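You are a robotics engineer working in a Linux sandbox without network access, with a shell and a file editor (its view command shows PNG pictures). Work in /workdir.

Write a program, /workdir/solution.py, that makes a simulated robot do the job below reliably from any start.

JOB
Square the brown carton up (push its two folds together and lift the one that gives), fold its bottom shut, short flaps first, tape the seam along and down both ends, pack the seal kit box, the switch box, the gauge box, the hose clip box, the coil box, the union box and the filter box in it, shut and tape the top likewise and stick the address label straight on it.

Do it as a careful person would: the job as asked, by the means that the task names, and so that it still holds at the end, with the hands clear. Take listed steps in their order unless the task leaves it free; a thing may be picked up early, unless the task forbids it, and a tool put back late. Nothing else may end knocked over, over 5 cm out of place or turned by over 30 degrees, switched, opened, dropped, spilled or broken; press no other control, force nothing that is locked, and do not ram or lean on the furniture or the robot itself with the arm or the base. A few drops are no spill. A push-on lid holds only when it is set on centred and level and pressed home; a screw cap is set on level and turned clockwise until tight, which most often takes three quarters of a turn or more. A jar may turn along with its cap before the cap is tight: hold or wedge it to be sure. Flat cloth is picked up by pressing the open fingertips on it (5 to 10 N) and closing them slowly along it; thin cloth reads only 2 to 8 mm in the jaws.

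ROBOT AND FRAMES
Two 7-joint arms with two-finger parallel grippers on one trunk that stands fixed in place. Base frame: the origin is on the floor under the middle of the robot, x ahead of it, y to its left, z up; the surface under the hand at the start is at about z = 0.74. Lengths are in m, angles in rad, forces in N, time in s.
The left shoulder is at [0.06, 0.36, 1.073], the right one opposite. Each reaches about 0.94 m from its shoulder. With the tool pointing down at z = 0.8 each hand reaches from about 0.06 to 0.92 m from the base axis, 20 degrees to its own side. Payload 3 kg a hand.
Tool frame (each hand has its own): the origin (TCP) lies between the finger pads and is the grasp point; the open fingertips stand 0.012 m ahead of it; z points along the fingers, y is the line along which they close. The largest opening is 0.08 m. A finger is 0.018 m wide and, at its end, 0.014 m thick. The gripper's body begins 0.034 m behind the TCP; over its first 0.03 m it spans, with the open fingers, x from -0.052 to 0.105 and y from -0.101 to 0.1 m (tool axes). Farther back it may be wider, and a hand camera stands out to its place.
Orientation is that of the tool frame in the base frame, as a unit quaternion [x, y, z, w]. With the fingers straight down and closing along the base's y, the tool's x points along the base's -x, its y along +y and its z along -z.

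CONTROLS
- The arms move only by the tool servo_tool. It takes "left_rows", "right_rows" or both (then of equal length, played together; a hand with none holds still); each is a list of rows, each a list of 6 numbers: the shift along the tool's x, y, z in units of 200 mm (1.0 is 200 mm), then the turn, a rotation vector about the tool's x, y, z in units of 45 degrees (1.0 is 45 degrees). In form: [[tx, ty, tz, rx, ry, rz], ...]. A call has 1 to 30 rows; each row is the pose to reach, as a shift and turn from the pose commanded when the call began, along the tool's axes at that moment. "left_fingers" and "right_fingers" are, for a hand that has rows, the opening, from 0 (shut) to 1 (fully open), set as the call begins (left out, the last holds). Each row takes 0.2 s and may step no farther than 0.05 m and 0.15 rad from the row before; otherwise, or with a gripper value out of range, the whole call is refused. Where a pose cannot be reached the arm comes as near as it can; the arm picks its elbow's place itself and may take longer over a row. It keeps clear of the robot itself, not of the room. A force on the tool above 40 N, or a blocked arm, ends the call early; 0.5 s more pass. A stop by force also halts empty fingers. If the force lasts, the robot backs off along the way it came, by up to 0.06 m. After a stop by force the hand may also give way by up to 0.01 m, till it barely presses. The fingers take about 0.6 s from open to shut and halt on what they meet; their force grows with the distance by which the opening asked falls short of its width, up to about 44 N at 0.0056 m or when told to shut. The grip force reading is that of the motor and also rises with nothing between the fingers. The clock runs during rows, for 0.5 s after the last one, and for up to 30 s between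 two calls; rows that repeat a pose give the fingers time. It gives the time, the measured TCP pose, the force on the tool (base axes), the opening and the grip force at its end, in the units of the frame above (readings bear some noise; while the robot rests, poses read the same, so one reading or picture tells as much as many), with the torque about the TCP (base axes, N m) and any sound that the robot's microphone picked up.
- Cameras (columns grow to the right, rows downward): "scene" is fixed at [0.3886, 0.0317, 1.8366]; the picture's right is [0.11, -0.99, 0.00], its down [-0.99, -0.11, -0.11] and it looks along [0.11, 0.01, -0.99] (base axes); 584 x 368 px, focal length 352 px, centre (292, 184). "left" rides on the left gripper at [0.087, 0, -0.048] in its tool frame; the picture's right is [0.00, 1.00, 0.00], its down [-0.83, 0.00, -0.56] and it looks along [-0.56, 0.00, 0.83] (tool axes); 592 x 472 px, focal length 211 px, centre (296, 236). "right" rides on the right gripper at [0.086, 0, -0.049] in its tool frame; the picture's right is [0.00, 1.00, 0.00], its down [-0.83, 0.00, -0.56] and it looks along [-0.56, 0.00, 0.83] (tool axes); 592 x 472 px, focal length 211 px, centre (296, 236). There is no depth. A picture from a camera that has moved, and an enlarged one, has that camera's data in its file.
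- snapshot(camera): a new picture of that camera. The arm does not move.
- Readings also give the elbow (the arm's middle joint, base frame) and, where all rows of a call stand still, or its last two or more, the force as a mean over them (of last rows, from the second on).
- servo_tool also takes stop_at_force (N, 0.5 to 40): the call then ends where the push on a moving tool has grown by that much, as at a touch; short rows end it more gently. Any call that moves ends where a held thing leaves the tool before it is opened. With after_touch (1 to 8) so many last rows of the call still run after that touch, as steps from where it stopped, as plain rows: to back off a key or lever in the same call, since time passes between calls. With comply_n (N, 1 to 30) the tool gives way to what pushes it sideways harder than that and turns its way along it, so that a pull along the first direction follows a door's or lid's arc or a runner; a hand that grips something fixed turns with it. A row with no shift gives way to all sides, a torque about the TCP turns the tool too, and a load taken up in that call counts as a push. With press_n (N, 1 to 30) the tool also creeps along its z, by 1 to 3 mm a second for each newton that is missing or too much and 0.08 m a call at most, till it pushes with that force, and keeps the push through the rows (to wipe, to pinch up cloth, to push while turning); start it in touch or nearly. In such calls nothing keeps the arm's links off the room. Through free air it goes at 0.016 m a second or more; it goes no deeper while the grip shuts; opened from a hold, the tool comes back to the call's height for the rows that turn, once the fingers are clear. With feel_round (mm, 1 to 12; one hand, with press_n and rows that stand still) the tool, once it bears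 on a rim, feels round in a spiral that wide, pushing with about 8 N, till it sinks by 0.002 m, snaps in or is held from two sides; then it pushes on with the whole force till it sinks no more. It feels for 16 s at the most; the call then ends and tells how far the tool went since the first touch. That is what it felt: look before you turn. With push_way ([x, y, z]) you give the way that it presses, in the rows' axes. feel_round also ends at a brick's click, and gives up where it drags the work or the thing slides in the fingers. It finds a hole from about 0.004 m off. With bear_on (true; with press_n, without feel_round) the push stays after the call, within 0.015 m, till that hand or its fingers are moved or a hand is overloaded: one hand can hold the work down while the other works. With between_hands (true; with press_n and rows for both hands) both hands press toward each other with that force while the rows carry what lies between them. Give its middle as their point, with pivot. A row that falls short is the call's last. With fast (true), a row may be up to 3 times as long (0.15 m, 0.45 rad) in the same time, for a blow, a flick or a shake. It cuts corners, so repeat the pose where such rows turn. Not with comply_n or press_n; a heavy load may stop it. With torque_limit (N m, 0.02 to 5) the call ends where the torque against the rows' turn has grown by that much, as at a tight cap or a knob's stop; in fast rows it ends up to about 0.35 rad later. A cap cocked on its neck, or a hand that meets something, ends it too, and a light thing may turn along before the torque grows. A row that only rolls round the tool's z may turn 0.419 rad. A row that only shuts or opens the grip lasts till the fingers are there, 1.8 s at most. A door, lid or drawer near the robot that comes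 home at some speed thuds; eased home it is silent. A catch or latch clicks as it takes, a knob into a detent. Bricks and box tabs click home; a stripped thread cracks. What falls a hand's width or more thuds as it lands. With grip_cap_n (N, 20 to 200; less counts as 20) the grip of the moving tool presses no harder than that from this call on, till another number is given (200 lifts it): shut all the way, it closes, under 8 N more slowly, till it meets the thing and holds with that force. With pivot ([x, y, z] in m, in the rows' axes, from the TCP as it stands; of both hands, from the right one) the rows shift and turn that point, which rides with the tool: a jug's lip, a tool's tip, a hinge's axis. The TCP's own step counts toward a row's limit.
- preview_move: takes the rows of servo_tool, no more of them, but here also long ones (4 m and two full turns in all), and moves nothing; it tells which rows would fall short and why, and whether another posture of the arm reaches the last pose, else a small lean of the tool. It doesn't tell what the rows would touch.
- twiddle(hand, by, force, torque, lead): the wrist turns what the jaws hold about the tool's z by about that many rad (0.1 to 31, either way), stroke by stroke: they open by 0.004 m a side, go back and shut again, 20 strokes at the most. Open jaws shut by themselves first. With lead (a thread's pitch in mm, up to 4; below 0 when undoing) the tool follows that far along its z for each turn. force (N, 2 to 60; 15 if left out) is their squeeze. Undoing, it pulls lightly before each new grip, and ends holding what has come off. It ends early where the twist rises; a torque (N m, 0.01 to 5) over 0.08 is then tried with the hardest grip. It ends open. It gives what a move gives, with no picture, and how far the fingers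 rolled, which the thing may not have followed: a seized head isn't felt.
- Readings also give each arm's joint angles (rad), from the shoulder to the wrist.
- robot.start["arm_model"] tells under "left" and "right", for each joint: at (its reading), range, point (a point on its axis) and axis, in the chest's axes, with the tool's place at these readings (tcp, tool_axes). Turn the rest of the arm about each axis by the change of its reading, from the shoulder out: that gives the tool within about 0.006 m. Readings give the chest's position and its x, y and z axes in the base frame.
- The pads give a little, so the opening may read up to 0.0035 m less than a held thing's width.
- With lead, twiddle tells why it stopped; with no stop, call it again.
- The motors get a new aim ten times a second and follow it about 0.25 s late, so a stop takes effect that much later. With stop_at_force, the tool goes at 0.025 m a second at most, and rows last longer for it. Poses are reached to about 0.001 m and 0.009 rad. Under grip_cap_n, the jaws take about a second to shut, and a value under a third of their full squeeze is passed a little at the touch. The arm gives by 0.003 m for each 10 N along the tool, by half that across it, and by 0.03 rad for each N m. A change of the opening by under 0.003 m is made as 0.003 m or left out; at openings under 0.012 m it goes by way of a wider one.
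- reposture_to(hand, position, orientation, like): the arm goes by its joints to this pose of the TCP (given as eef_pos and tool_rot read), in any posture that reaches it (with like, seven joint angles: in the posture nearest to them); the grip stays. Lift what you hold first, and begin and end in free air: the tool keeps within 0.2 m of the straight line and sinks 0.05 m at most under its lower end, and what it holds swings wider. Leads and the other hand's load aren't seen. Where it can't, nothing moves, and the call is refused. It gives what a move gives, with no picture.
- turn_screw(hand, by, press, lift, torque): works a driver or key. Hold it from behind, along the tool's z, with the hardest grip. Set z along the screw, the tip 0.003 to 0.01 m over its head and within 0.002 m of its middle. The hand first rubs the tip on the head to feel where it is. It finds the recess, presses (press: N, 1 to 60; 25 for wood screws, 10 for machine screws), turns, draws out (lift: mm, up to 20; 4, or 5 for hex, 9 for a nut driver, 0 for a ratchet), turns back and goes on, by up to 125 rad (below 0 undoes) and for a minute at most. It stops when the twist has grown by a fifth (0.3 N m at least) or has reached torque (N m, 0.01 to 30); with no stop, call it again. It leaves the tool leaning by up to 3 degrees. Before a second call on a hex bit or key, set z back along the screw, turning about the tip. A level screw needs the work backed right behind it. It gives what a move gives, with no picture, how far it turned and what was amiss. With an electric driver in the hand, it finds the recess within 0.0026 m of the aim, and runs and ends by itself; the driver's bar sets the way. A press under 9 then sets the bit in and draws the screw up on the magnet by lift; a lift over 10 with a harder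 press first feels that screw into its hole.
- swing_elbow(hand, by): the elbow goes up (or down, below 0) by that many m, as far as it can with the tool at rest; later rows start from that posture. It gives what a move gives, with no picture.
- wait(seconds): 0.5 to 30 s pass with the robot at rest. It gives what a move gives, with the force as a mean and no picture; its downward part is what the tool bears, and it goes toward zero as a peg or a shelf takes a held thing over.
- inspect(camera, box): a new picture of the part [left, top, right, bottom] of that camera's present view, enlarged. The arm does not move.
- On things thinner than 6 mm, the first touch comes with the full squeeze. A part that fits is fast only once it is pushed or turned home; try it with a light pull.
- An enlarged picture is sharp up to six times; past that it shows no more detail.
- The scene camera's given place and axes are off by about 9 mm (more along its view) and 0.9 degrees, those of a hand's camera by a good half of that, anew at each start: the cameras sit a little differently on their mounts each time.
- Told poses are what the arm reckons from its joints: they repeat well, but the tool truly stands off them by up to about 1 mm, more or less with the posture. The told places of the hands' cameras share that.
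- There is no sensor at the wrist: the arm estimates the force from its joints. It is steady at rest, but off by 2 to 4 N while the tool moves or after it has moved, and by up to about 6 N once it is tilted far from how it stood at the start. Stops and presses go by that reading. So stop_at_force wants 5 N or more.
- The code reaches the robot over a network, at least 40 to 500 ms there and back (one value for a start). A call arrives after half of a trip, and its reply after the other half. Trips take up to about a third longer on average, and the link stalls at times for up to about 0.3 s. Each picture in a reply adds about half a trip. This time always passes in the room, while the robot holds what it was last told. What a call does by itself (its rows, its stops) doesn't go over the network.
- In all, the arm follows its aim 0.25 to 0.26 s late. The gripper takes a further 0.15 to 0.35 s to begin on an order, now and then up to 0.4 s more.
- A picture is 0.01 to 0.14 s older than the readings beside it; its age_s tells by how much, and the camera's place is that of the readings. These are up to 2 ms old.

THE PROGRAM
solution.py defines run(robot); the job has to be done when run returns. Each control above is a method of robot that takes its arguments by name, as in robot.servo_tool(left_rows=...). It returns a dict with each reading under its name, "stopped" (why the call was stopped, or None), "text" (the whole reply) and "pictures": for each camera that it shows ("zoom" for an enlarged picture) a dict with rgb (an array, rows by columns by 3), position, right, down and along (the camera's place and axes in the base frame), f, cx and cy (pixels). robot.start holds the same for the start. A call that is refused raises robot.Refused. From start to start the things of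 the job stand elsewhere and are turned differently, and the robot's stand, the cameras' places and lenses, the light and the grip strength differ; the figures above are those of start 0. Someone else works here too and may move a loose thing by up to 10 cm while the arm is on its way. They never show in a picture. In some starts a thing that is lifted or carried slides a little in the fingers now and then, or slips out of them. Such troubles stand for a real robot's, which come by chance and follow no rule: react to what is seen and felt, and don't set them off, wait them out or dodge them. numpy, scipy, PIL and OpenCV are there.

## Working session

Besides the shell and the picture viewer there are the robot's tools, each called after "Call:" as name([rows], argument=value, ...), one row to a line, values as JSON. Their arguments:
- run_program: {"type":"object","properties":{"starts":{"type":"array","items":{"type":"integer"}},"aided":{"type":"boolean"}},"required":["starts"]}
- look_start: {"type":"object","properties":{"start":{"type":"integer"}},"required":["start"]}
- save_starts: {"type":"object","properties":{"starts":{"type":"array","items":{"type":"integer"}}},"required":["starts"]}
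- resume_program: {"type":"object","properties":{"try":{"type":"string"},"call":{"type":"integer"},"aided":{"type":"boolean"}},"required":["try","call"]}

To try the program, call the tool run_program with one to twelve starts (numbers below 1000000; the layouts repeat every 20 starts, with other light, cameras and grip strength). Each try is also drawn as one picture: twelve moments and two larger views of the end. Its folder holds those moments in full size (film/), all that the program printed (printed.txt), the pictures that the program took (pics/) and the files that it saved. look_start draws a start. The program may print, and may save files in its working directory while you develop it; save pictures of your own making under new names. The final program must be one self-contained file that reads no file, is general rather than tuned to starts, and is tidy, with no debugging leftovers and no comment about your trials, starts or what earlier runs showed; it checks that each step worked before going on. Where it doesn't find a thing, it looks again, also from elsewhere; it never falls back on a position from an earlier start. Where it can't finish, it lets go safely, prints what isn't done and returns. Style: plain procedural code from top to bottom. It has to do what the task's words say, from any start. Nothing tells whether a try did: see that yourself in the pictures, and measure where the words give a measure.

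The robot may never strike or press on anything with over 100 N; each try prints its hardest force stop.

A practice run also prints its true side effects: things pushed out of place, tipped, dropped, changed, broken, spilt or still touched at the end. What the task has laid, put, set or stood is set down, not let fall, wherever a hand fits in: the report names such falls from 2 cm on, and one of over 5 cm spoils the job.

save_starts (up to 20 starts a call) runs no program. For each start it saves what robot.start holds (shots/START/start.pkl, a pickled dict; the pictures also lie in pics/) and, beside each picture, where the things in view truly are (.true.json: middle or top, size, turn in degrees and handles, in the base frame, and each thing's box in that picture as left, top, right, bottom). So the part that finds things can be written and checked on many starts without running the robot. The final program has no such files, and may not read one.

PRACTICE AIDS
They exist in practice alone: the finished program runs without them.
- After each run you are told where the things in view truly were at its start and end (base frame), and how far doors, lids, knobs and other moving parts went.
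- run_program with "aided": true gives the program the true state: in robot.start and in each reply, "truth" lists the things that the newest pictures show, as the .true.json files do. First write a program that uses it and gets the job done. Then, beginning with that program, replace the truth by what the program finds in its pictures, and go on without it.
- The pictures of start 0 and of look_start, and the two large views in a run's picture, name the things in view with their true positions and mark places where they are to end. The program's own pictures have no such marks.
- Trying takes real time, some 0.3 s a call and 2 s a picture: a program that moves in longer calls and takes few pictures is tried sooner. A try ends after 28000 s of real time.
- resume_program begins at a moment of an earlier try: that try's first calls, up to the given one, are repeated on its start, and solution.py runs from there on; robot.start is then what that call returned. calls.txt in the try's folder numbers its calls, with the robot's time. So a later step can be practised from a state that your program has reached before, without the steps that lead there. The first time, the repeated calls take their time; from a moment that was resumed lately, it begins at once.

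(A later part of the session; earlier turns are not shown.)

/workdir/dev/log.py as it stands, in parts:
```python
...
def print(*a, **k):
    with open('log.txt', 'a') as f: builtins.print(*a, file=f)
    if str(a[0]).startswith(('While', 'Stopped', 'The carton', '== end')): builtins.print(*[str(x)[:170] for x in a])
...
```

Call:
run_program(starts=[95,96,97,98,99,100,101,102,103,104], aided=false)

```text
start 95: the program ran to its end; ended at 1107 s after 494 calls; force stops 0; side effects: none; picture: runs/120_start95/film.png
truly, at the start (base frame, m): brown carton middle [0.56, -0.115, 0.742], turned -90.0 degrees; seal kit box middle [0.443, 0.269, 0.752], turned -68.0 degrees; brown carton inside top [0.515, -0.115, 0.828], turned -90.0 degrees; switch box middle [0.666, 0.285, 0.754], turned -169.0 degrees; gauge box middle [0.53, 0.206, 0.758], turned 104.0 degrees; hose clip box middle [0.724, 0.108, 0.755], turned -52.0 degrees; coil box middle [0.743, 0.205, 0.76], turned 144.0 degrees; union box middle [0.534, 0.112, 0.753], turned -128.0 degrees; filter box middle [0.737, 0.017, 0.759], turned 18.0 degrees; address label middle [0.79, -0.4, 0.815], turned -90.0 degrees; brown carton back wall middle [0.56, -0.285, 0.752], turned to 178.0 degrees (shut 90.0, open 0.0); brown carton back top flap middle [0.654, -0.285, 0.752], turned to 0.0 degrees (shut 90.0, open 0.0); brown carton back bottom flap middle [0.466, -0.285, 0.752], turned to 0.0 degrees (shut 90.0, open 0.0); brown carton right bottom flap middle [0.47, -0.32, 0.745], turned to -0.0 degrees (shut 90.0, open 0.0); blue tape gun middle [0.579, -0.553, 0.769], turned 5.0 degrees; label feeder middle [0.816, -0.4, 0.777], turned -90.0 degrees
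truly, at the end (base frame, m): brown carton middle [0.537, -0.167, 0.792], turned 164.0 degrees; address label middle [0.578, -0.041, 0.845], turned -106.0 degrees; brown carton front top flap middle [0.549, -0.126, 0.843], turned to 90.0 degrees (shut 90.0, open 0.0); brown carton right top flap middle [0.483, -0.061, 0.839], turned to 89.7 degrees (shut 90.0, open 0.0); brown carton back top flap middle [0.568, -0.041, 0.843], turned to 90.0 degrees (shut 90.0, open 0.0); brown carton right wall middle [0.441, -0.05, 0.792], turned to 88.6 degrees (shut 90.0, open 0.0); brown carton back wall middle [0.58, 0.001, 0.792], turned to 91.4 degrees (shut 90.0, open 0.0)
truly, parts that move: brown carton back wall turns from 90 (shut) to 0 (open) degrees: 178 at the start, 45.4 to 178 on the way, 91.4 at the end; brown carton back top flap turns from 90 (shut) to 0 (open) degrees: 0 at the start, 0 to 90.3 on the way, 90 at the end; brown carton back bottom flap turns from 90 (shut) to 0 (open) degrees: 0 at the start, 0 to 90.3 on the way, 90 at the end; brown carton right bottom flap turns from 90 (shut) to 0 (open) degrees: -0 at the start, -0 to 147.5 on the way, 89.7 at the end; brown carton front bottom flap turns from 90 (shut) to 0 (open) degrees: 0 at the start, 0 to 90.3 on the way, 90 at the end; brown carton left bottom flap turns from 90 (shut) to 0 (open) degrees: 0 at the start, 0 to 148.4 on the way, 89.7 at the end; brown carton left wall turns from 90 (shut) to 0 (open) degrees: 2 at the start, 2 to 90.9 on the way, 88.6 at the end; brown carton front top flap turns from 90 (shut) to 0 (open) degrees: 0 at the start, -0.5 to 90.3 on the way, 90 at the end
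While trying to pack the switch box: stopped in row 9 (left hand): the held thing left the tool; the commanded pose is now the measured one.
While trying to tape the top: stopped in row 14 (right hand): the held thing left the tool; the commanded pose is now the measured one.
The carton is packed, taped and labelled.

start 96: the program ran to its end; ended at 1033 s after 476 calls; force stops 0; side effects: none; picture: runs/120_start96/film.png
truly, at the start (base frame, m): brown carton middle [0.52, -0.071, 0.742], turned -90.0 degrees; seal kit box middle [0.429, 0.335, 0.752], turned 34.0 degrees; brown carton inside top [0.475, -0.071, 0.828], turned -90.0 degrees; switch box middle [0.646, 0.35, 0.754], turned -50.0 degrees; gauge box middle [0.64, 0.247, 0.758], turned 20.0 degrees; hose clip box middle [0.699, 0.091, 0.755], turned -137.0 degrees; coil box middle [0.589, 0.118, 0.76], turned 133.0 degrees; union box middle [0.393, 0.083, 0.753], turned -99.0 degrees; filter box middle [0.45, 0.213, 0.759], turned 176.0 degrees; address label middle [0.745, -0.258, 0.815], turned -104.0 degrees; brown carton back top flap middle [0.613, -0.241, 0.752], turned to 0.0 degrees (shut 90.0, open 0.0); brown carton back wall middle [0.519, -0.241, 0.752], turned to 178.0 degrees (shut 90.0, open 0.0); brown carton front top flap middle [0.614, -0.071, 0.742], turned to 0.0 degrees (shut 90.0, open 0.0); brown carton left top flap middle [0.61, -0.036, 0.749], turned to 0.0 degrees (shut 90.0, open 0.0); brown carton left wall middle [0.52, -0.036, 0.749], turned to 2.0 degrees (shut 90.0, open 0.0); brown carton back bottom flap middle [0.426, -0.241, 0.752], turned to 0.0 degrees (shut 90.0, open 0.0)
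truly, at the end (base frame, m): brown carton middle [0.537, -0.168, 0.792], turned 165.0 degrees; address label middle [0.575, -0.044, 0.845], turned -105.0 degrees; brown carton right top flap middle [0.483, -0.063, 0.839], turned to 89.8 degrees (shut 90.0, open 0.0); brown carton front top flap middle [0.548, -0.126, 0.843], turned to 90.0 degrees (shut 90.0, open 0.0); brown carton back top flap middle [0.569, -0.042, 0.843], turned to 90.1 degrees (shut 90.0, open 0.0); blue tape gun middle [0.531, -0.454, 0.769], turned 5.0 degrees; brown carton right wall middle [0.441, -0.052, 0.792], turned to 89.3 degrees (shut 90.0, open 0.0)
truly, parts that move: brown carton back top flap turns from 90 (shut) to 0 (open) degrees: 0 at the start, -0.1 to 90.3 on the way, 90.1 at the end; brown carton back wall turns from 90 (shut) to 0 (open) degrees: 178 at the start, 45.2 to 178 on the way, 90.7 at the end; brown carton front top flap turns from 90 (shut) to 0 (open) degrees: 0 at the start, -0.8 to 90.3 on the way, 90 at the end; brown carton left top flap turns from 90 (shut) to 0 (open) degrees: 0 at the start, 0 to 107.4 on the way, 89.8 at the end; brown carton left wall turns from 90 (shut) to 0 (open) degrees: 2 at the start, 2 to 134.8 on the way, 89.3 at the end; brown carton back bottom flap turns from 90 (shut) to 0 (open) degrees: 0 at the start, 0 to 90.3 on the way, 90 at the end; brown carton front bottom flap turns from 90 (shut) to 0 (open) degrees: 0 at the start, -0.1 to 90.3 on the way, 90 at the end; brown carton left bottom flap turns from 90 (shut) to 0 (open) degrees: 0 at the start, 0 to 149 on the way, 89.7 at the end
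While trying to pack the hose clip box: the hose clip box is no longer where it was seen.
The carton is packed, taped and labelled.

start 97: the program ran to its end; ended at 960 s after 460 calls; force stops 0; side effects: none; picture: runs/120_start97/film.png
truly, at the start (base frame, m): brown carton middle [0.61, 0.035, 0.742], turned -90.0 degrees; seal kit box middle [0.71, 0.217, 0.752], turned 53.0 degrees; brown carton inside top [0.565, 0.035, 0.828], turned -90.0 degrees; switch box middle [0.473, 0.342, 0.754], turned -73.0 degrees; gauge box middle [0.821, 0.351, 0.758], turned 105.0 degrees; hose clip box middle [0.666, 0.408, 0.755], turned -175.0 degrees; coil box middle [0.516, 0.426, 0.76], turned -20.0 degrees; union box middle [0.806, 0.107, 0.753], turned 50.0 degrees; filter box middle [0.621, 0.223, 0.759], turned -148.0 degrees; address label middle [0.84, -0.25, 0.815], turned -90.0 degrees; brown carton back bottom flap middle [0.516, -0.135, 0.752], turned to 0.0 degrees (shut 90.0, open 0.0); brown carton right bottom flap middle [0.52, -0.17, 0.745], turned to -0.0 degrees (shut 90.0, open 0.0); brown carton front bottom flap middle [0.516, 0.035, 0.742], turned to 0.0 degrees (shut 90.0, open 0.0); brown carton back wall middle [0.61, -0.135, 0.752], turned to 178.0 degrees (shut 90.0, open 0.0); brown carton left bottom flap middle [0.52, 0.07, 0.749], turned to 0.0 degrees (shut 90.0, open 0.0); brown carton right wall middle [0.61, -0.17, 0.745], turned to 2.0 degrees (shut 90.0, open 0.0)
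truly, at the end (base frame, m): brown carton middle [0.536, -0.167, 0.792], turned 165.0 degrees; address label middle [0.573, -0.044, 0.845], turned -105.0 degrees; brown carton front top flap middle [0.547, -0.125, 0.843], turned to 90.0 degrees (shut 90.0, open 0.0); brown carton back top flap middle [0.567, -0.04, 0.843], turned to 90.1 degrees (shut 90.0, open 0.0); brown carton right top flap middle [0.481, -0.062, 0.839], turned to 89.8 degrees (shut 90.0, open 0.0); brown carton back wall middle [0.578, 0.001, 0.792], turned to 91.0 degrees (shut 90.0, open 0.0); brown carton right wall middle [0.439, -0.052, 0.792], turned to 89.0 degrees (shut 90.0, open 0.0); brown carton left top flap middle [0.633, -0.104, 0.839], turned to 89.8 degrees (shut 90.0, open 0.0); blue tape gun middle [0.633, -0.404, 0.769], turned 5.0 degrees
truly, parts that move: brown carton back bottom flap turns from 90 (shut) to 0 (open) degrees: 0 at the start, 0 to 90.3 on the way, 90 at the end; brown carton right bottom flap turns from 90 (shut) to 0 (open) degrees: -0 at the start, -0 to 147 on the way, 89.7 at the end; brown carton front bottom flap turns from 90 (shut) to 0 (open) degrees: 0 at the start, -0.3 to 90.3 on the way, 90 at the end; brown carton back wall turns from 90 (shut) to 0 (open) degrees: 178 at the start, 46.1 to 178 on the way, 91 at the end; brown carton left bottom flap turns from 90 (shut) to 0 (open) degrees: 0 at the start, 0 to 146.7 on the way, 89.7 at the end; brown carton right wall turns from 90 (shut) to 0 (open) degrees: 2 at the start, 2 to 133.9 on the way, 89 at the end; brown carton left wall turns from 90 (shut) to 0 (open) degrees: 2 at the start, 2 to 90.5 on the way, 89 at the end; brown carton left top flap turns from 90 (shut) to 0 (open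) degrees: 0 at the start, 0 to 108.5 on the way, 89.8 at the end
The carton is packed, taped and labelled.

start 98: the program ran to its end; ended at 1058 s after 479 calls; force stops 0; side effects: none; picture: runs/120_start98/film.png
truly, at the start (base frame, m): brown carton middle [0.5, -0.057, 0.742], turned -96.0 degrees; seal kit box middle [0.43, 0.362, 0.752], turned -52.0 degrees; brown carton inside top [0.456, -0.052, 0.828], turned -96.0 degrees; switch box middle [0.697, 0.271, 0.754], turned 161.0 degrees; gauge box middle [0.734, 0.081, 0.758], turned -113.0 degrees; hose clip box middle [0.61, 0.151, 0.755], turned 104.0 degrees; coil box middle [0.606, 0.24, 0.76], turned -15.0 degrees; union box middle [0.518, 0.128, 0.753], turned 47.0 degrees; filter box middle [0.395, 0.247, 0.759], turned -141.0 degrees; address label middle [0.781, -0.317, 0.815], turned -102.0 degrees; brown carton back wall middle [0.483, -0.226, 0.752], turned to 178.0 degrees (shut 90.0, open 0.0); brown carton back top flap middle [0.576, -0.236, 0.752], turned to 0.0 degrees (shut 90.0, open 0.0); brown carton back bottom flap middle [0.39, -0.216, 0.752], turned to 0.0 degrees (shut 90.0, open 0.0); brown carton front top flap middle [0.594, -0.067, 0.742], turned to 0.0 degrees (shut 90.0, open 0.0); brown carton left wall middle [0.504, -0.022, 0.749], turned to 2.0 degrees (shut 90.0, open 0.0); brown carton left top flap middle [0.594, -0.031, 0.749], turned to 0.0 degrees (shut 90.0, open 0.0)
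truly, at the end (base frame, m): brown carton middle [0.54, -0.169, 0.792], turned 165.0 degrees; address label middle [0.577, -0.048, 0.845], turned -105.0 degrees; brown carton front top flap middle [0.552, -0.127, 0.843], turned to 90.0 degrees (shut 90.0, open 0.0); brown carton right top flap middle [0.486, -0.064, 0.839], turned to 89.8 degrees (shut 90.0, open 0.0); brown carton back top flap middle [0.572, -0.043, 0.843], turned to 90.1 degrees (shut 90.0, open 0.0); brown carton right wall middle [0.444, -0.053, 0.792], turned to 89.2 degrees (shut 90.0, open 0.0)
truly, parts that move: brown carton back wall turns from 90 (shut) to 0 (open) degrees: 178 at the start, 45.2 to 178 on the way, 90.8 at the end; brown carton back top flap turns from 90 (shut) to 0 (open) degrees: 0 at the start, 0 to 90.3 on the way, 90.1 at the end; brown carton back bottom flap turns from 90 (shut) to 0 (open) degrees: 0 at the start, 0 to 90.3 on the way, 90 at the end; brown carton front top flap turns from 90 (shut) to 0 (open) degrees: 0 at the start, -0.5 to 90.3 on the way, 90 at the end; brown carton left wall turns from 90 (shut) to 0 (open) degrees: 2 at the start, 2 to 90.4 on the way, 89.2 at the end; brown carton left top flap turns from 90 (shut) to 0 (open) degrees: 0 at the start, 0 to 106.6 on the way, 89.8 at the end; brown carton front bottom flap turns from 90 (shut) to 0 (open) degrees: 0 at the start, 0 to 90.3 on the way, 90 at the end; brown carton left bottom flap turns from 90 (shut) to 0 (open) degrees: 0 at the start, 0 to 144.8 on the way, 89.7 at the end
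While trying to pack the seal kit box: stopped in row 15 (left hand): the held thing left the tool; the commanded pose is now the measured one.
The carton is packed, taped and labelled.

start 99: the program ran to its end; ended at 1113 s after 508 calls; force stops 0; side effects: none; picture: runs/120_start99/film.png
truly, at the start (base frame, m): brown carton middle [0.56, -0.115, 0.742], turned -90.0 degrees; seal kit box middle [0.672, 0.067, 0.752], turned 10.0 degrees; brown carton inside top [0.515, -0.115, 0.828], turned -90.0 degrees; switch box middle [0.764, 0.155, 0.754], turned 130.0 degrees; gauge box middle [0.538, 0.081, 0.758], turned 50.0 degrees; hose clip box middle [0.768, -0.054, 0.755], turned 43.0 degrees; coil box middle [0.525, 0.282, 0.76], turned -58.0 degrees; union box middle [0.624, 0.231, 0.753], turned 87.0 degrees; filter box middle [0.393, 0.048, 0.759], turned -176.0 degrees; address label middle [0.79, -0.4, 0.815], turned -90.0 degrees; brown carton back bottom flap middle [0.466, -0.285, 0.752], turned to 0.0 degrees (shut 90.0, open 0.0); brown carton right bottom flap middle [0.47, -0.32, 0.745], turned to -0.0 degrees (shut 90.0, open 0.0); brown carton back wall middle [0.56, -0.285, 0.752], turned to 178.0 degrees (shut 90.0, open 0.0); brown carton right wall middle [0.56, -0.32, 0.745], turned to 2.0 degrees (shut 90.0, open 0.0); brown carton front bottom flap middle [0.466, -0.115, 0.742], turned to 0.0 degrees (shut 90.0, open 0.0); brown carton left bottom flap middle [0.47, -0.08, 0.749], turned to 0.0 degrees (shut 90.0, open 0.0)
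truly, at the end (base frame, m): brown carton middle [0.538, -0.168, 0.792], turned 165.0 degrees; address label middle [0.577, -0.045, 0.845], turned -105.0 degrees; brown carton front top flap middle [0.55, -0.127, 0.843], turned to 90.0 degrees (shut 90.0, open 0.0); brown carton right top flap middle [0.484, -0.063, 0.839], turned to 89.8 degrees (shut 90.0, open 0.0); brown carton back top flap middle [0.569, -0.042, 0.843], turned to 90.1 degrees (shut 90.0, open 0.0); brown carton right wall middle [0.442, -0.052, 0.792], turned to 88.9 degrees (shut 90.0, open 0.0); brown carton back wall middle [0.581, 0.0, 0.792], turned to 91.1 degrees (shut 90.0, open 0.0)
truly, parts that move: brown carton back bottom flap turns from 90 (shut) to 0 (open) degrees: 0 at the start, 0 to 90.3 on the way, 90 at the end; brown carton right bottom flap turns from 90 (shut) to 0 (open) degrees: -0 at the start, -0 to 148 on the way, 89.8 at the end; brown carton back wall turns from 90 (shut) to 0 (open) degrees: 178 at the start, 45.1 to 178 on the way, 91.1 at the end; brown carton right wall turns from 90 (shut) to 0 (open) degrees: 2 at the start, 2 to 134.9 on the way, 88.9 at the end; brown carton front bottom flap turns from 90 (shut) to 0 (open) degrees: 0 at the start, 0 to 90.3 on the way, 90 at the end; brown carton left bottom flap turns from 90 (shut) to 0 (open) degrees: 0 at the start, 0 to 148 on the way, 89.7 at the end; brown carton left wall turns from 90 (shut) to 0 (open) degrees: 2 at the start, 2 to 90.4 on the way, 88.9 at the end; brown carton left top flap turns from 90 (shut) to 0 (open) degrees: 0 at the start, 0 to 107.5 on the way, 89.8 at the end
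While trying to pack the seal kit box: the fingers did not close on the seal kit box.
The carton is packed, taped and labelled.

start 100: the program ran to its end; ended at 1178 s after 516 calls; force stops 0; side effects: none; picture: runs/120_start100/film.png
truly, at the start (base frame, m): brown carton middle [0.652, -0.065, 0.742], turned -94.0 degrees; seal kit box middle [0.443, 0.169, 0.752], turned -18.0 degrees; brown carton inside top [0.607, -0.062, 0.828], turned -94.0 degrees; switch box middle [0.539, 0.248, 0.754], turned -83.0 degrees; gauge box middle [0.777, 0.175, 0.758], turned -63.0 degrees; hose clip box middle [0.668, 0.28, 0.755], turned 91.0 degrees; coil box middle [0.683, 0.135, 0.76], turned -132.0 degrees; union box middle [0.581, 0.135, 0.753], turned 176.0 degrees; filter box middle [0.459, 0.08, 0.759], turned -101.0 degrees; address label middle [0.816, -0.34, 0.815], turned -92.0 degrees; brown carton back bottom flap middle [0.547, -0.228, 0.752], turned to 0.0 degrees (shut 90.0, open 0.0); brown carton front bottom flap middle [0.558, -0.058, 0.742], turned to 0.0 degrees (shut 90.0, open 0.0); brown carton back wall middle [0.64, -0.234, 0.752], turned to 178.0 degrees (shut 90.0, open 0.0); brown carton left bottom flap middle [0.565, -0.024, 0.749], turned to 0.0 degrees (shut 90.0, open 0.0); brown carton left wall middle [0.654, -0.03, 0.749], turned to 2.0 degrees (shut 90.0, open 0.0); brown carton back top flap middle [0.734, -0.241, 0.752], turned to 0.0 degrees (shut 90.0, open 0.0)
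truly, at the end (base frame, m): brown carton middle [0.536, -0.168, 0.792], turned 166.0 degrees; address label middle [0.574, -0.045, 0.845], turned -105.0 degrees; brown carton front top flap middle [0.547, -0.126, 0.843], turned to 90.0 degrees (shut 90.0, open 0.0); brown carton right top flap middle [0.481, -0.063, 0.839], turned to 89.8 degrees (shut 90.0, open 0.0); brown carton back top flap middle [0.566, -0.041, 0.843], turned to 90.1 degrees (shut 90.0, open 0.0); brown carton right wall middle [0.439, -0.053, 0.792], turned to 89.0 degrees (shut 90.0, open 0.0); brown carton back wall middle [0.577, 0.001, 0.792], turned to 91.0 degrees (shut 90.0, open 0.0)
truly, parts that move: brown carton back bottom flap turns from 90 (shut) to 0 (open) degrees: 0 at the start, 0 to 90.3 on the way, 90 at the end; brown carton front bottom flap turns from 90 (shut) to 0 (open) degrees: 0 at the start, 0 to 90.3 on the way, 90 at the end; brown carton back wall turns from 90 (shut) to 0 (open) degrees: 178 at the start, 45.4 to 178 on the way, 91 at the end; brown carton left bottom flap turns from 90 (shut) to 0 (open) degrees: 0 at the start, 0 to 145.5 on the way, 89.7 at the end; brown carton left wall turns from 90 (shut) to 0 (open) degrees: 2 at the start, 2 to 90.4 on the way, 89 at the end; brown carton back top flap turns from 90 (shut) to 0 (open) degrees: 0 at the start, 0 to 90.3 on the way, 90.1 at the end; brown carton front top flap turns from 90 (shut) to 0 (open) degrees: 0 at the start, -0.4 to 90.3 on the way, 90 at the end; brown carton left top flap turns from 90 (shut) to 0 (open) degrees: 0 at the start, 0 to 108.4 on the way, 89.8 at the end
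While trying to pack the switch box: stopped in row 17 (left hand): the held thing left the tool; the commanded pose is now the measured one.
The carton is packed, taped and labelled.

start 101: the program ran to its end; ended at 1015 s after 480 calls; force stops 0; side effects: none; picture: runs/120_start101/film.png
truly, at the start (base frame, m): brown carton middle [0.503, -0.036, 0.742], turned -105.0 degrees; seal kit box middle [0.502, 0.355, 0.752], turned 0.0 degrees; brown carton inside top [0.46, -0.024, 0.828], turned -105.0 degrees; switch box middle [0.323, 0.167, 0.754], turned 148.0 degrees; gauge box middle [0.664, 0.155, 0.758], turned 162.0 degrees; hose clip box middle [0.496, 0.222, 0.755], turned -80.0 degrees; coil box middle [0.328, 0.295, 0.76], turned -174.0 degrees; union box middle [0.6, 0.339, 0.753], turned -118.0 degrees; filter box middle [0.402, 0.265, 0.759], turned -173.0 degrees; address label middle [0.707, -0.284, 0.815], turned -75.0 degrees; brown carton back top flap middle [0.551, -0.224, 0.752], turned to 0.0 degrees (shut 90.0, open 0.0); brown carton front top flap middle [0.594, -0.06, 0.742], turned to 0.0 degrees (shut 90.0, open 0.0); brown carton left top flap middle [0.599, -0.025, 0.749], turned to 0.0 degrees (shut 90.0, open 0.0); label feeder middle [0.732, -0.277, 0.777], turned -75.0 degrees; brown carton back wall middle [0.46, -0.2, 0.752], turned to 178.0 degrees (shut 90.0, open 0.0); brown carton left wall middle [0.512, -0.002, 0.749], turned to 2.0 degrees (shut 90.0, open 0.0)
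truly, at the end (base frame, m): brown carton middle [0.535, -0.168, 0.792], turned 165.0 degrees; address label middle [0.573, -0.045, 0.845], turned -105.0 degrees; brown carton front top flap middle [0.547, -0.126, 0.843], turned to 90.0 degrees (shut 90.0, open 0.0); brown carton right top flap middle [0.481, -0.063, 0.839], turned to 89.8 degrees (shut 90.0, open 0.0); blue tape gun middle [0.483, -0.454, 0.769], turned 5.0 degrees; brown carton back top flap middle [0.567, -0.041, 0.843], turned to 90.1 degrees (shut 90.0, open 0.0); brown carton right wall middle [0.439, -0.052, 0.792], turned to 89.1 degrees (shut 90.0, open 0.0)
truly, parts that move: brown carton back top flap turns from 90 (shut) to 0 (open) degrees: 0 at the start, 0 to 90.3 on the way, 90.1 at the end; brown carton front top flap turns from 90 (shut) to 0 (open) degrees: 0 at the start, -1.1 to 90.3 on the way, 90 at the end; brown carton left top flap turns from 90 (shut) to 0 (open) degrees: 0 at the start, 0 to 107.2 on the way, 89.8 at the end; brown carton back wall turns from 90 (shut) to 0 (open) degrees: 178 at the start, 45.4 to 178 on the way, 90.9 at the end; brown carton left wall turns from 90 (shut) to 0 (open) degrees: 2 at the start, 2 to 91 on the way, 89.1 at the end; brown carton back bottom flap turns from 90 (shut) to 0 (open) degrees: 0 at the start, 0 to 90.3 on the way, 90 at the end; brown carton front bottom flap turns from 90 (shut) to 0 (open) degrees: 0 at the start, 0 to 90.3 on the way, 90 at the end; brown carton left bottom flap turns from 90 (shut) to 0 (open) degrees: 0 at the start, 0 to 149.4 on the way, 89.7 at the end
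The carton is packed, taped and labelled.

start 102: the program ran to its end; ended at 1043 s after 475 calls; force stops 0; side effects: none; picture: runs/120_start102/film.png
truly, at the start (base frame, m): brown carton middle [0.61, -0.165, 0.742], turned -90.0 degrees; seal kit box middle [0.75, 0.207, 0.752], turned 98.0 degrees; brown carton inside top [0.565, -0.165, 0.828], turned -90.0 degrees; switch box middle [0.662, 0.228, 0.754], turned 31.0 degrees; gauge box middle [0.791, 0.05, 0.758], turned -62.0 degrees; hose clip box middle [0.628, 0.133, 0.755], turned -119.0 degrees; coil box middle [0.621, 0.024, 0.76], turned 15.0 degrees; union box middle [0.802, -0.033, 0.753], turned -156.0 degrees; filter box middle [0.555, 0.226, 0.759], turned -21.0 degrees; address label middle [0.84, -0.45, 0.815], turned -90.0 degrees; brown carton back bottom flap middle [0.516, -0.335, 0.752], turned to 0.0 degrees (shut 90.0, open 0.0); brown carton back wall middle [0.61, -0.335, 0.752], turned to 178.0 degrees (shut 90.0, open 0.0); brown carton front bottom flap middle [0.516, -0.165, 0.742], turned to 0.0 degrees (shut 90.0, open 0.0); brown carton left bottom flap middle [0.52, -0.13, 0.749], turned to 0.0 degrees (shut 90.0, open 0.0); brown carton left wall middle [0.61, -0.13, 0.749], turned to 2.0 degrees (shut 90.0, open 0.0); brown carton back top flap middle [0.704, -0.335, 0.752], turned to 0.0 degrees (shut 90.0, open 0.0)
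truly, at the end (base frame, m): brown carton middle [0.539, -0.169, 0.792], turned 165.0 degrees; address label middle [0.576, -0.043, 0.845], turned -105.0 degrees; brown carton front top flap middle [0.55, -0.127, 0.843], turned to 90.0 degrees (shut 90.0, open 0.0); brown carton right top flap middle [0.484, -0.064, 0.839], turned to 89.7 degrees (shut 90.0, open 0.0); brown carton back top flap middle [0.57, -0.043, 0.843], turned to 90.0 degrees (shut 90.0, open 0.0); brown carton back wall middle [0.581, -0.001, 0.792], turned to 90.9 degrees (shut 90.0, open 0.0); brown carton right wall middle [0.442, -0.053, 0.792], turned to 89.1 degrees (shut 90.0, open 0.0); brown carton left top flap middle [0.636, -0.106, 0.839], turned to 89.7 degrees (shut 90.0, open 0.0)
truly, parts that move: brown carton back bottom flap turns from 90 (shut) to 0 (open) degrees: 0 at the start, 0 to 90.3 on the way, 90 at the end; brown carton back wall turns from 90 (shut) to 0 (open) degrees: 178 at the start, 45.4 to 178 on the way, 90.9 at the end; brown carton front bottom flap turns from 90 (shut) to 0 (open) degrees: 0 at the start, 0 to 90.3 on the way, 90 at the end; brown carton left bottom flap turns from 90 (shut) to 0 (open) degrees: 0 at the start, 0 to 146.8 on the way, 89.7 at the end; brown carton left wall turns from 90 (shut) to 0 (open) degrees: 2 at the start, 2 to 90.3 on the way, 89.1 at the end; brown carton back top flap turns from 90 (shut) to 0 (open) degrees: 0 at the start, 0 to 90.3 on the way, 90 at the end; brown carton front top flap turns from 90 (shut) to 0 (open) degrees: 0 at the start, -0.7 to 90.3 on the way, 90 at the end; brown carton left top flap turns from 90 (shut) to 0 (open) degrees: 0 at the start, 0 to 107.3 on the way, 89.7 at the end
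The carton is packed, taped and labelled.

start 103: the program ran to its end; ended at 1590 s after 653 calls; force stops 1, the hardest at 45 N; side effects: none; picture: runs/120_start103/film.png
truly, at the start (base frame, m): brown carton middle [0.5, -0.174, 0.742], turned -75.0 degrees; seal kit box middle [0.415, 0.274, 0.752], turned -107.0 degrees; brown carton inside top [0.457, -0.185, 0.828], turned -75.0 degrees; switch box middle [0.432, 0.058, 0.754], turned -55.0 degrees; gauge box middle [0.643, 0.316, 0.758], turned -11.0 degrees; hose clip box middle [0.456, 0.167, 0.755], turned 72.0 degrees; coil box middle [0.549, 0.216, 0.76], turned 95.0 degrees; union box middle [0.622, 0.149, 0.753], turned 87.0 degrees; filter box middle [0.56, 0.132, 0.759], turned 83.0 degrees; address label middle [0.778, -0.44, 0.815], turned -74.0 degrees; brown carton back wall middle [0.544, -0.338, 0.752], turned to 178.0 degrees (shut 90.0, open 0.0); brown carton left wall middle [0.491, -0.14, 0.749], turned to 2.0 degrees (shut 90.0, open 0.0); brown carton back top flap middle [0.635, -0.314, 0.752], turned to 0.0 degrees (shut 90.0, open 0.0); brown carton back bottom flap middle [0.453, -0.362, 0.752], turned to 0.0 degrees (shut 90.0, open 0.0); brown carton front top flap middle [0.591, -0.15, 0.742], turned to 0.0 degrees (shut 90.0, open 0.0); brown carton front bottom flap middle [0.41, -0.198, 0.742], turned to 0.0 degrees (shut 90.0, open 0.0)
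truly, at the end (base frame, m): brown carton middle [0.536, -0.169, 0.792], turned 165.0 degrees; address label middle [0.575, -0.046, 0.845], turned -105.0 degrees; brown carton front top flap middle [0.547, -0.127, 0.843], turned to 90.0 degrees (shut 90.0, open 0.0); brown carton right top flap middle [0.481, -0.064, 0.839], turned to 89.7 degrees (shut 90.0, open 0.0); brown carton back top flap middle [0.566, -0.042, 0.843], turned to 90.0 degrees (shut 90.0, open 0.0); brown carton right wall middle [0.439, -0.054, 0.792], turned to 89.0 degrees (shut 90.0, open 0.0)
truly, parts that move: brown carton back wall turns from 90 (shut) to 0 (open) degrees: 178 at the start, 45.3 to 178 on the way, 91 at the end; brown carton left wall turns from 90 (shut) to 0 (open) degrees: 2 at the start, 2 to 134.7 on the way, 89 at the end; brown carton back top flap turns from 90 (shut) to 0 (open) degrees: 0 at the start, 0 to 90.3 on the way, 90 at the end; brown carton back bottom flap turns from 90 (shut) to 0 (open) degrees: 0 at the start, 0 to 90.3 on the way, 90 at the end; brown carton front top flap turns from 90 (shut) to 0 (open) degrees: 0 at the start, -0.8 to 90.3 on the way, 90 at the end; brown carton front bottom flap turns from 90 (shut) to 0 (open) degrees: 0 at the start, -0.2 to 90.3 on the way, 90 at the end; brown carton left bottom flap turns from 90 (shut) to 0 (open) degrees: 0 at the start, 0 to 147.7 on the way, 89.7 at the end; brown carton left top flap turns from 90 (shut) to 0 (open) degrees: 0 at the start, 0 to 109.5 on the way, 89.7 at the end
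While trying to square the carton up: stopped in row 4 (right hand): the force on the tool passed its limit at 45 N (the readings are from after the stop); the commanded pose is now the measured one.
While trying to tape the bottom: stopped in row 7 (right hand): the held thing left the tool; the commanded pose is now the measured one.
While trying to put the tape gun back: a hand fell short of its pose.
While trying to put the tape gun back: the tape gun is no longer where it was seen.
While trying to put the tape gun back: a hand fell short of its pose.
While trying to put the tape gun back: a hand fell short of its pose.
While trying to bring the carton into place: the carton is no longer where it was seen.
While trying to pack the gauge box: the gauge box is no longer where it was seen.
While trying to pack the union box: stopped in row 5 (left hand): the held thing left the tool; the commanded pose is now the measured one.
While trying to tape the top: the tape gun has slid too far in the fingers.
The carton is packed, taped and labelled.

start 104: the program ran to its end; ended at 1026 s after 461 calls; force stops 0; side effects: none; picture: runs/120_start104/film.png
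truly, at the start (base frame, m): brown carton middle [0.5, -0.015, 0.742], turned -95.0 degrees; seal kit box middle [0.465, 0.316, 0.752], turned 63.0 degrees; brown carton inside top [0.456, -0.012, 0.828], turned -95.0 degrees; switch box middle [0.785, 0.271, 0.754], turned 169.0 degrees; gauge box middle [0.638, 0.275, 0.758], turned -153.0 degrees; hose clip box middle [0.606, 0.169, 0.755], turned -90.0 degrees; coil box middle [0.518, 0.174, 0.76], turned -174.0 degrees; union box middle [0.765, 0.069, 0.753], turned -164.0 degrees; filter box middle [0.592, 0.367, 0.759], turned -102.0 degrees; address label middle [0.876, -0.304, 0.815], turned -85.0 degrees; brown carton back wall middle [0.486, -0.185, 0.752], turned to 178.0 degrees (shut 90.0, open 0.0); brown carton back top flap middle [0.58, -0.193, 0.752], turned to 0.0 degrees (shut 90.0, open 0.0); brown carton left wall middle [0.503, 0.02, 0.749], turned to 2.0 degrees (shut 90.0, open 0.0); brown carton front top flap middle [0.594, -0.023, 0.742], turned to 0.0 degrees (shut 90.0, open 0.0); brown carton left top flap middle [0.593, 0.012, 0.749], turned to 0.0 degrees (shut 90.0, open 0.0); brown carton right wall middle [0.483, -0.22, 0.745], turned to 2.0 degrees (shut 90.0, open 0.0)
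truly, at the end (base frame, m): brown carton middle [0.533, -0.165, 0.792], turned 165.0 degrees; address label middle [0.57, -0.041, 0.845], turned -105.0 degrees; brown carton front top flap middle [0.544, -0.124, 0.843], turned to 90.0 degrees (shut 90.0, open 0.0); brown carton right top flap middle [0.478, -0.061, 0.839], turned to 89.8 degrees (shut 90.0, open 0.0); brown carton back top flap middle [0.565, -0.039, 0.843], turned to 90.0 degrees (shut 90.0, open 0.0); brown carton right wall middle [0.436, -0.05, 0.792], turned to 89.4 degrees (shut 90.0, open 0.0); brown carton back wall middle [0.576, 0.003, 0.792], turned to 90.6 degrees (shut 90.0, open 0.0); blue tape gun middle [0.581, -0.454, 0.769], turned 6.0 degrees
truly, parts that move: brown carton back wall turns from 90 (shut) to 0 (open) degrees: 178 at the start, 45.5 to 178 on the way, 90.6 at the end; brown carton back top flap turns from 90 (shut) to 0 (open) degrees: 0 at the start, -0.1 to 90.3 on the way, 90 at the end; brown carton left wall turns from 90 (shut) to 0 (open) degrees: 2 at the start, 2 to 90.6 on the way, 89.4 at the end; brown carton front top flap turns from 90 (shut) to 0 (open) degrees: 0 at the start, -0.6 to 90.3 on the way, 90 at the end; brown carton left top flap turns from 90 (shut) to 0 (open) degrees: 0 at the start, 0 to 107.2 on the way, 89.8 at the end; brown carton right wall turns from 90 (shut) to 0 (open) degrees: 2 at the start, 2 to 134.5 on the way, 89.4 at the end; brown carton right top flap turns from 90 (shut) to 0 (open) degrees: -0 at the start, -0.4 to 106.5 on the way, 89.8 at the end; brown carton back bottom flap turns from 90 (shut) to 0 (open) degrees: 0 at the start, 0 to 90.3 on the way, 90 at the end
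The carton is packed, taped and labelled.
```

```bash
cd /workdir && cmp solution.py dev/final_120.py && echo same && ls runs | tail -15 && python3 dev/audit3.py /tmp/a.png 120_start{95..99} && python3 dev/audit3.py /tmp/b.png 120_start{100..104}; python3 -c "
from PIL import Image
for f in ('/tmp/a.png','/tmp/b.png'): print(Image.open(f).size)"
```

```text
same
116_start93
116_start94
117_start89
118_start89
119_start89
120_start100
120_start101
120_start102
120_start103
120_start104
120_start95
120_start96
120_start97
120_start98
120_start99
(825, 1155)
(825, 1155)
```

```bash
cd /workdir && cat dev/audit3.py && ls runs/120_start103 && wc -l solution.py
```

```text
"""audit.py out.png RUN_startK...: bottom tape (far, near), inside (two lanes), top tape (far), end."""
import sys,json,glob,os,numpy as np,cv2
out=sys.argv[1]; rows=[]
T=165
def tile(f,pt,half):
    d=json.load(open(f)); im=cv2.imread(f[:-5]+'.png'); v=np.array(pt)-d['position']; z=v@d['along']
    u=d['cx']+d['f']*(v@d['right'])/z; w=d['cy']+d['f']*(v@d['down'])/z; r=d['f']*half/z; s=T/(2*r)
    t=cv2.warpAffine(im,np.array([[s,0,T/2-s*u],[0,s,T/2-s*w]]),(T,T),flags=cv2.INTER_CUBIC)
    cv2.putText(t,os.path.basename(f)[:-5],(2,T-5),0,0.4,(0,255,255),1); return t
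for run in sys.argv[2:]:
    fs=sorted(glob.glob('runs/%s/pics/*.json'%run),key=lambda f:int(os.path.basename(f).split('_')[0]))
    D=[json.load(open(f)) for f in fs]; P=np.array([d['position'] for d in D]); left=np.array(['left' in f for f in fs])
    def aim(i,z):
        a=np.array(D[i]['along']); return P[i]+a*(z-P[i][2])/a[2]
    rest=abs(P[:,2]-1.206)<0.006
    far=[i for i in range(4,len(fs)) if left[i] and rest[i-4:i].all() and P[i,0]>0.58 and P[i,2]>1.04]
    bot=[i for i in far if P[i,2]>1.12][-1]; top=[i for i in far if P[i,2]<1.1][-1]
    ins=[i for i in range(bot,top) if left[i] and abs(P[i,2]-1.05)<0.006 and rest[i+1] and not left[i+1]]
    last=ins[-1]; other=[i for i in ins if abs(P[i,1]-P[last,1])>0.06][-1]
    cb=[min(0.545,P[bot,0]-0.18),P[bot,1]-0.23,0.87]; ct=[min(0.55,P[top,0]-0.15),P[top,1]-0.19,0.82]
    ci=list((P[last]+P[other])/2); ci[2]=0.77
    def blue(i):
        h=cv2.cvtColor(tile(fs[i],ci,0.08),cv2.COLOR_BGR2HSV); return ((h[...,0]>98)&(h[...,0]<120)&(h[...,1]>120)).sum()
    lit=lambda t:np.clip(t*1.4,0,255).astype('u1')
    whole=cv2.resize(cv2.imread(fs[-2][:-5]+'.png')[60:400,100:500],(T,T),interpolation=cv2.INTER_AREA)
    r=np.vstack([tile(fs[bot],cb,0.19),tile(fs[bot-1],cb,0.19),lit(tile(fs[max(ins,key=blue)],ci,0.14)),lit(tile(fs[last],ci,0.14)),tile(fs[top],ct,0.19),tile(fs[top-1],ct,0.19),whole])
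    cv2.putText(r,run[4:],(2,14),0,0.5,(0,255,0),1); rows.append(r)
cv2.imwrite(out,np.hstack(rows))
calls.txt
film
film.png
pics
printed.txt
solution.py
1953 solution.py
```

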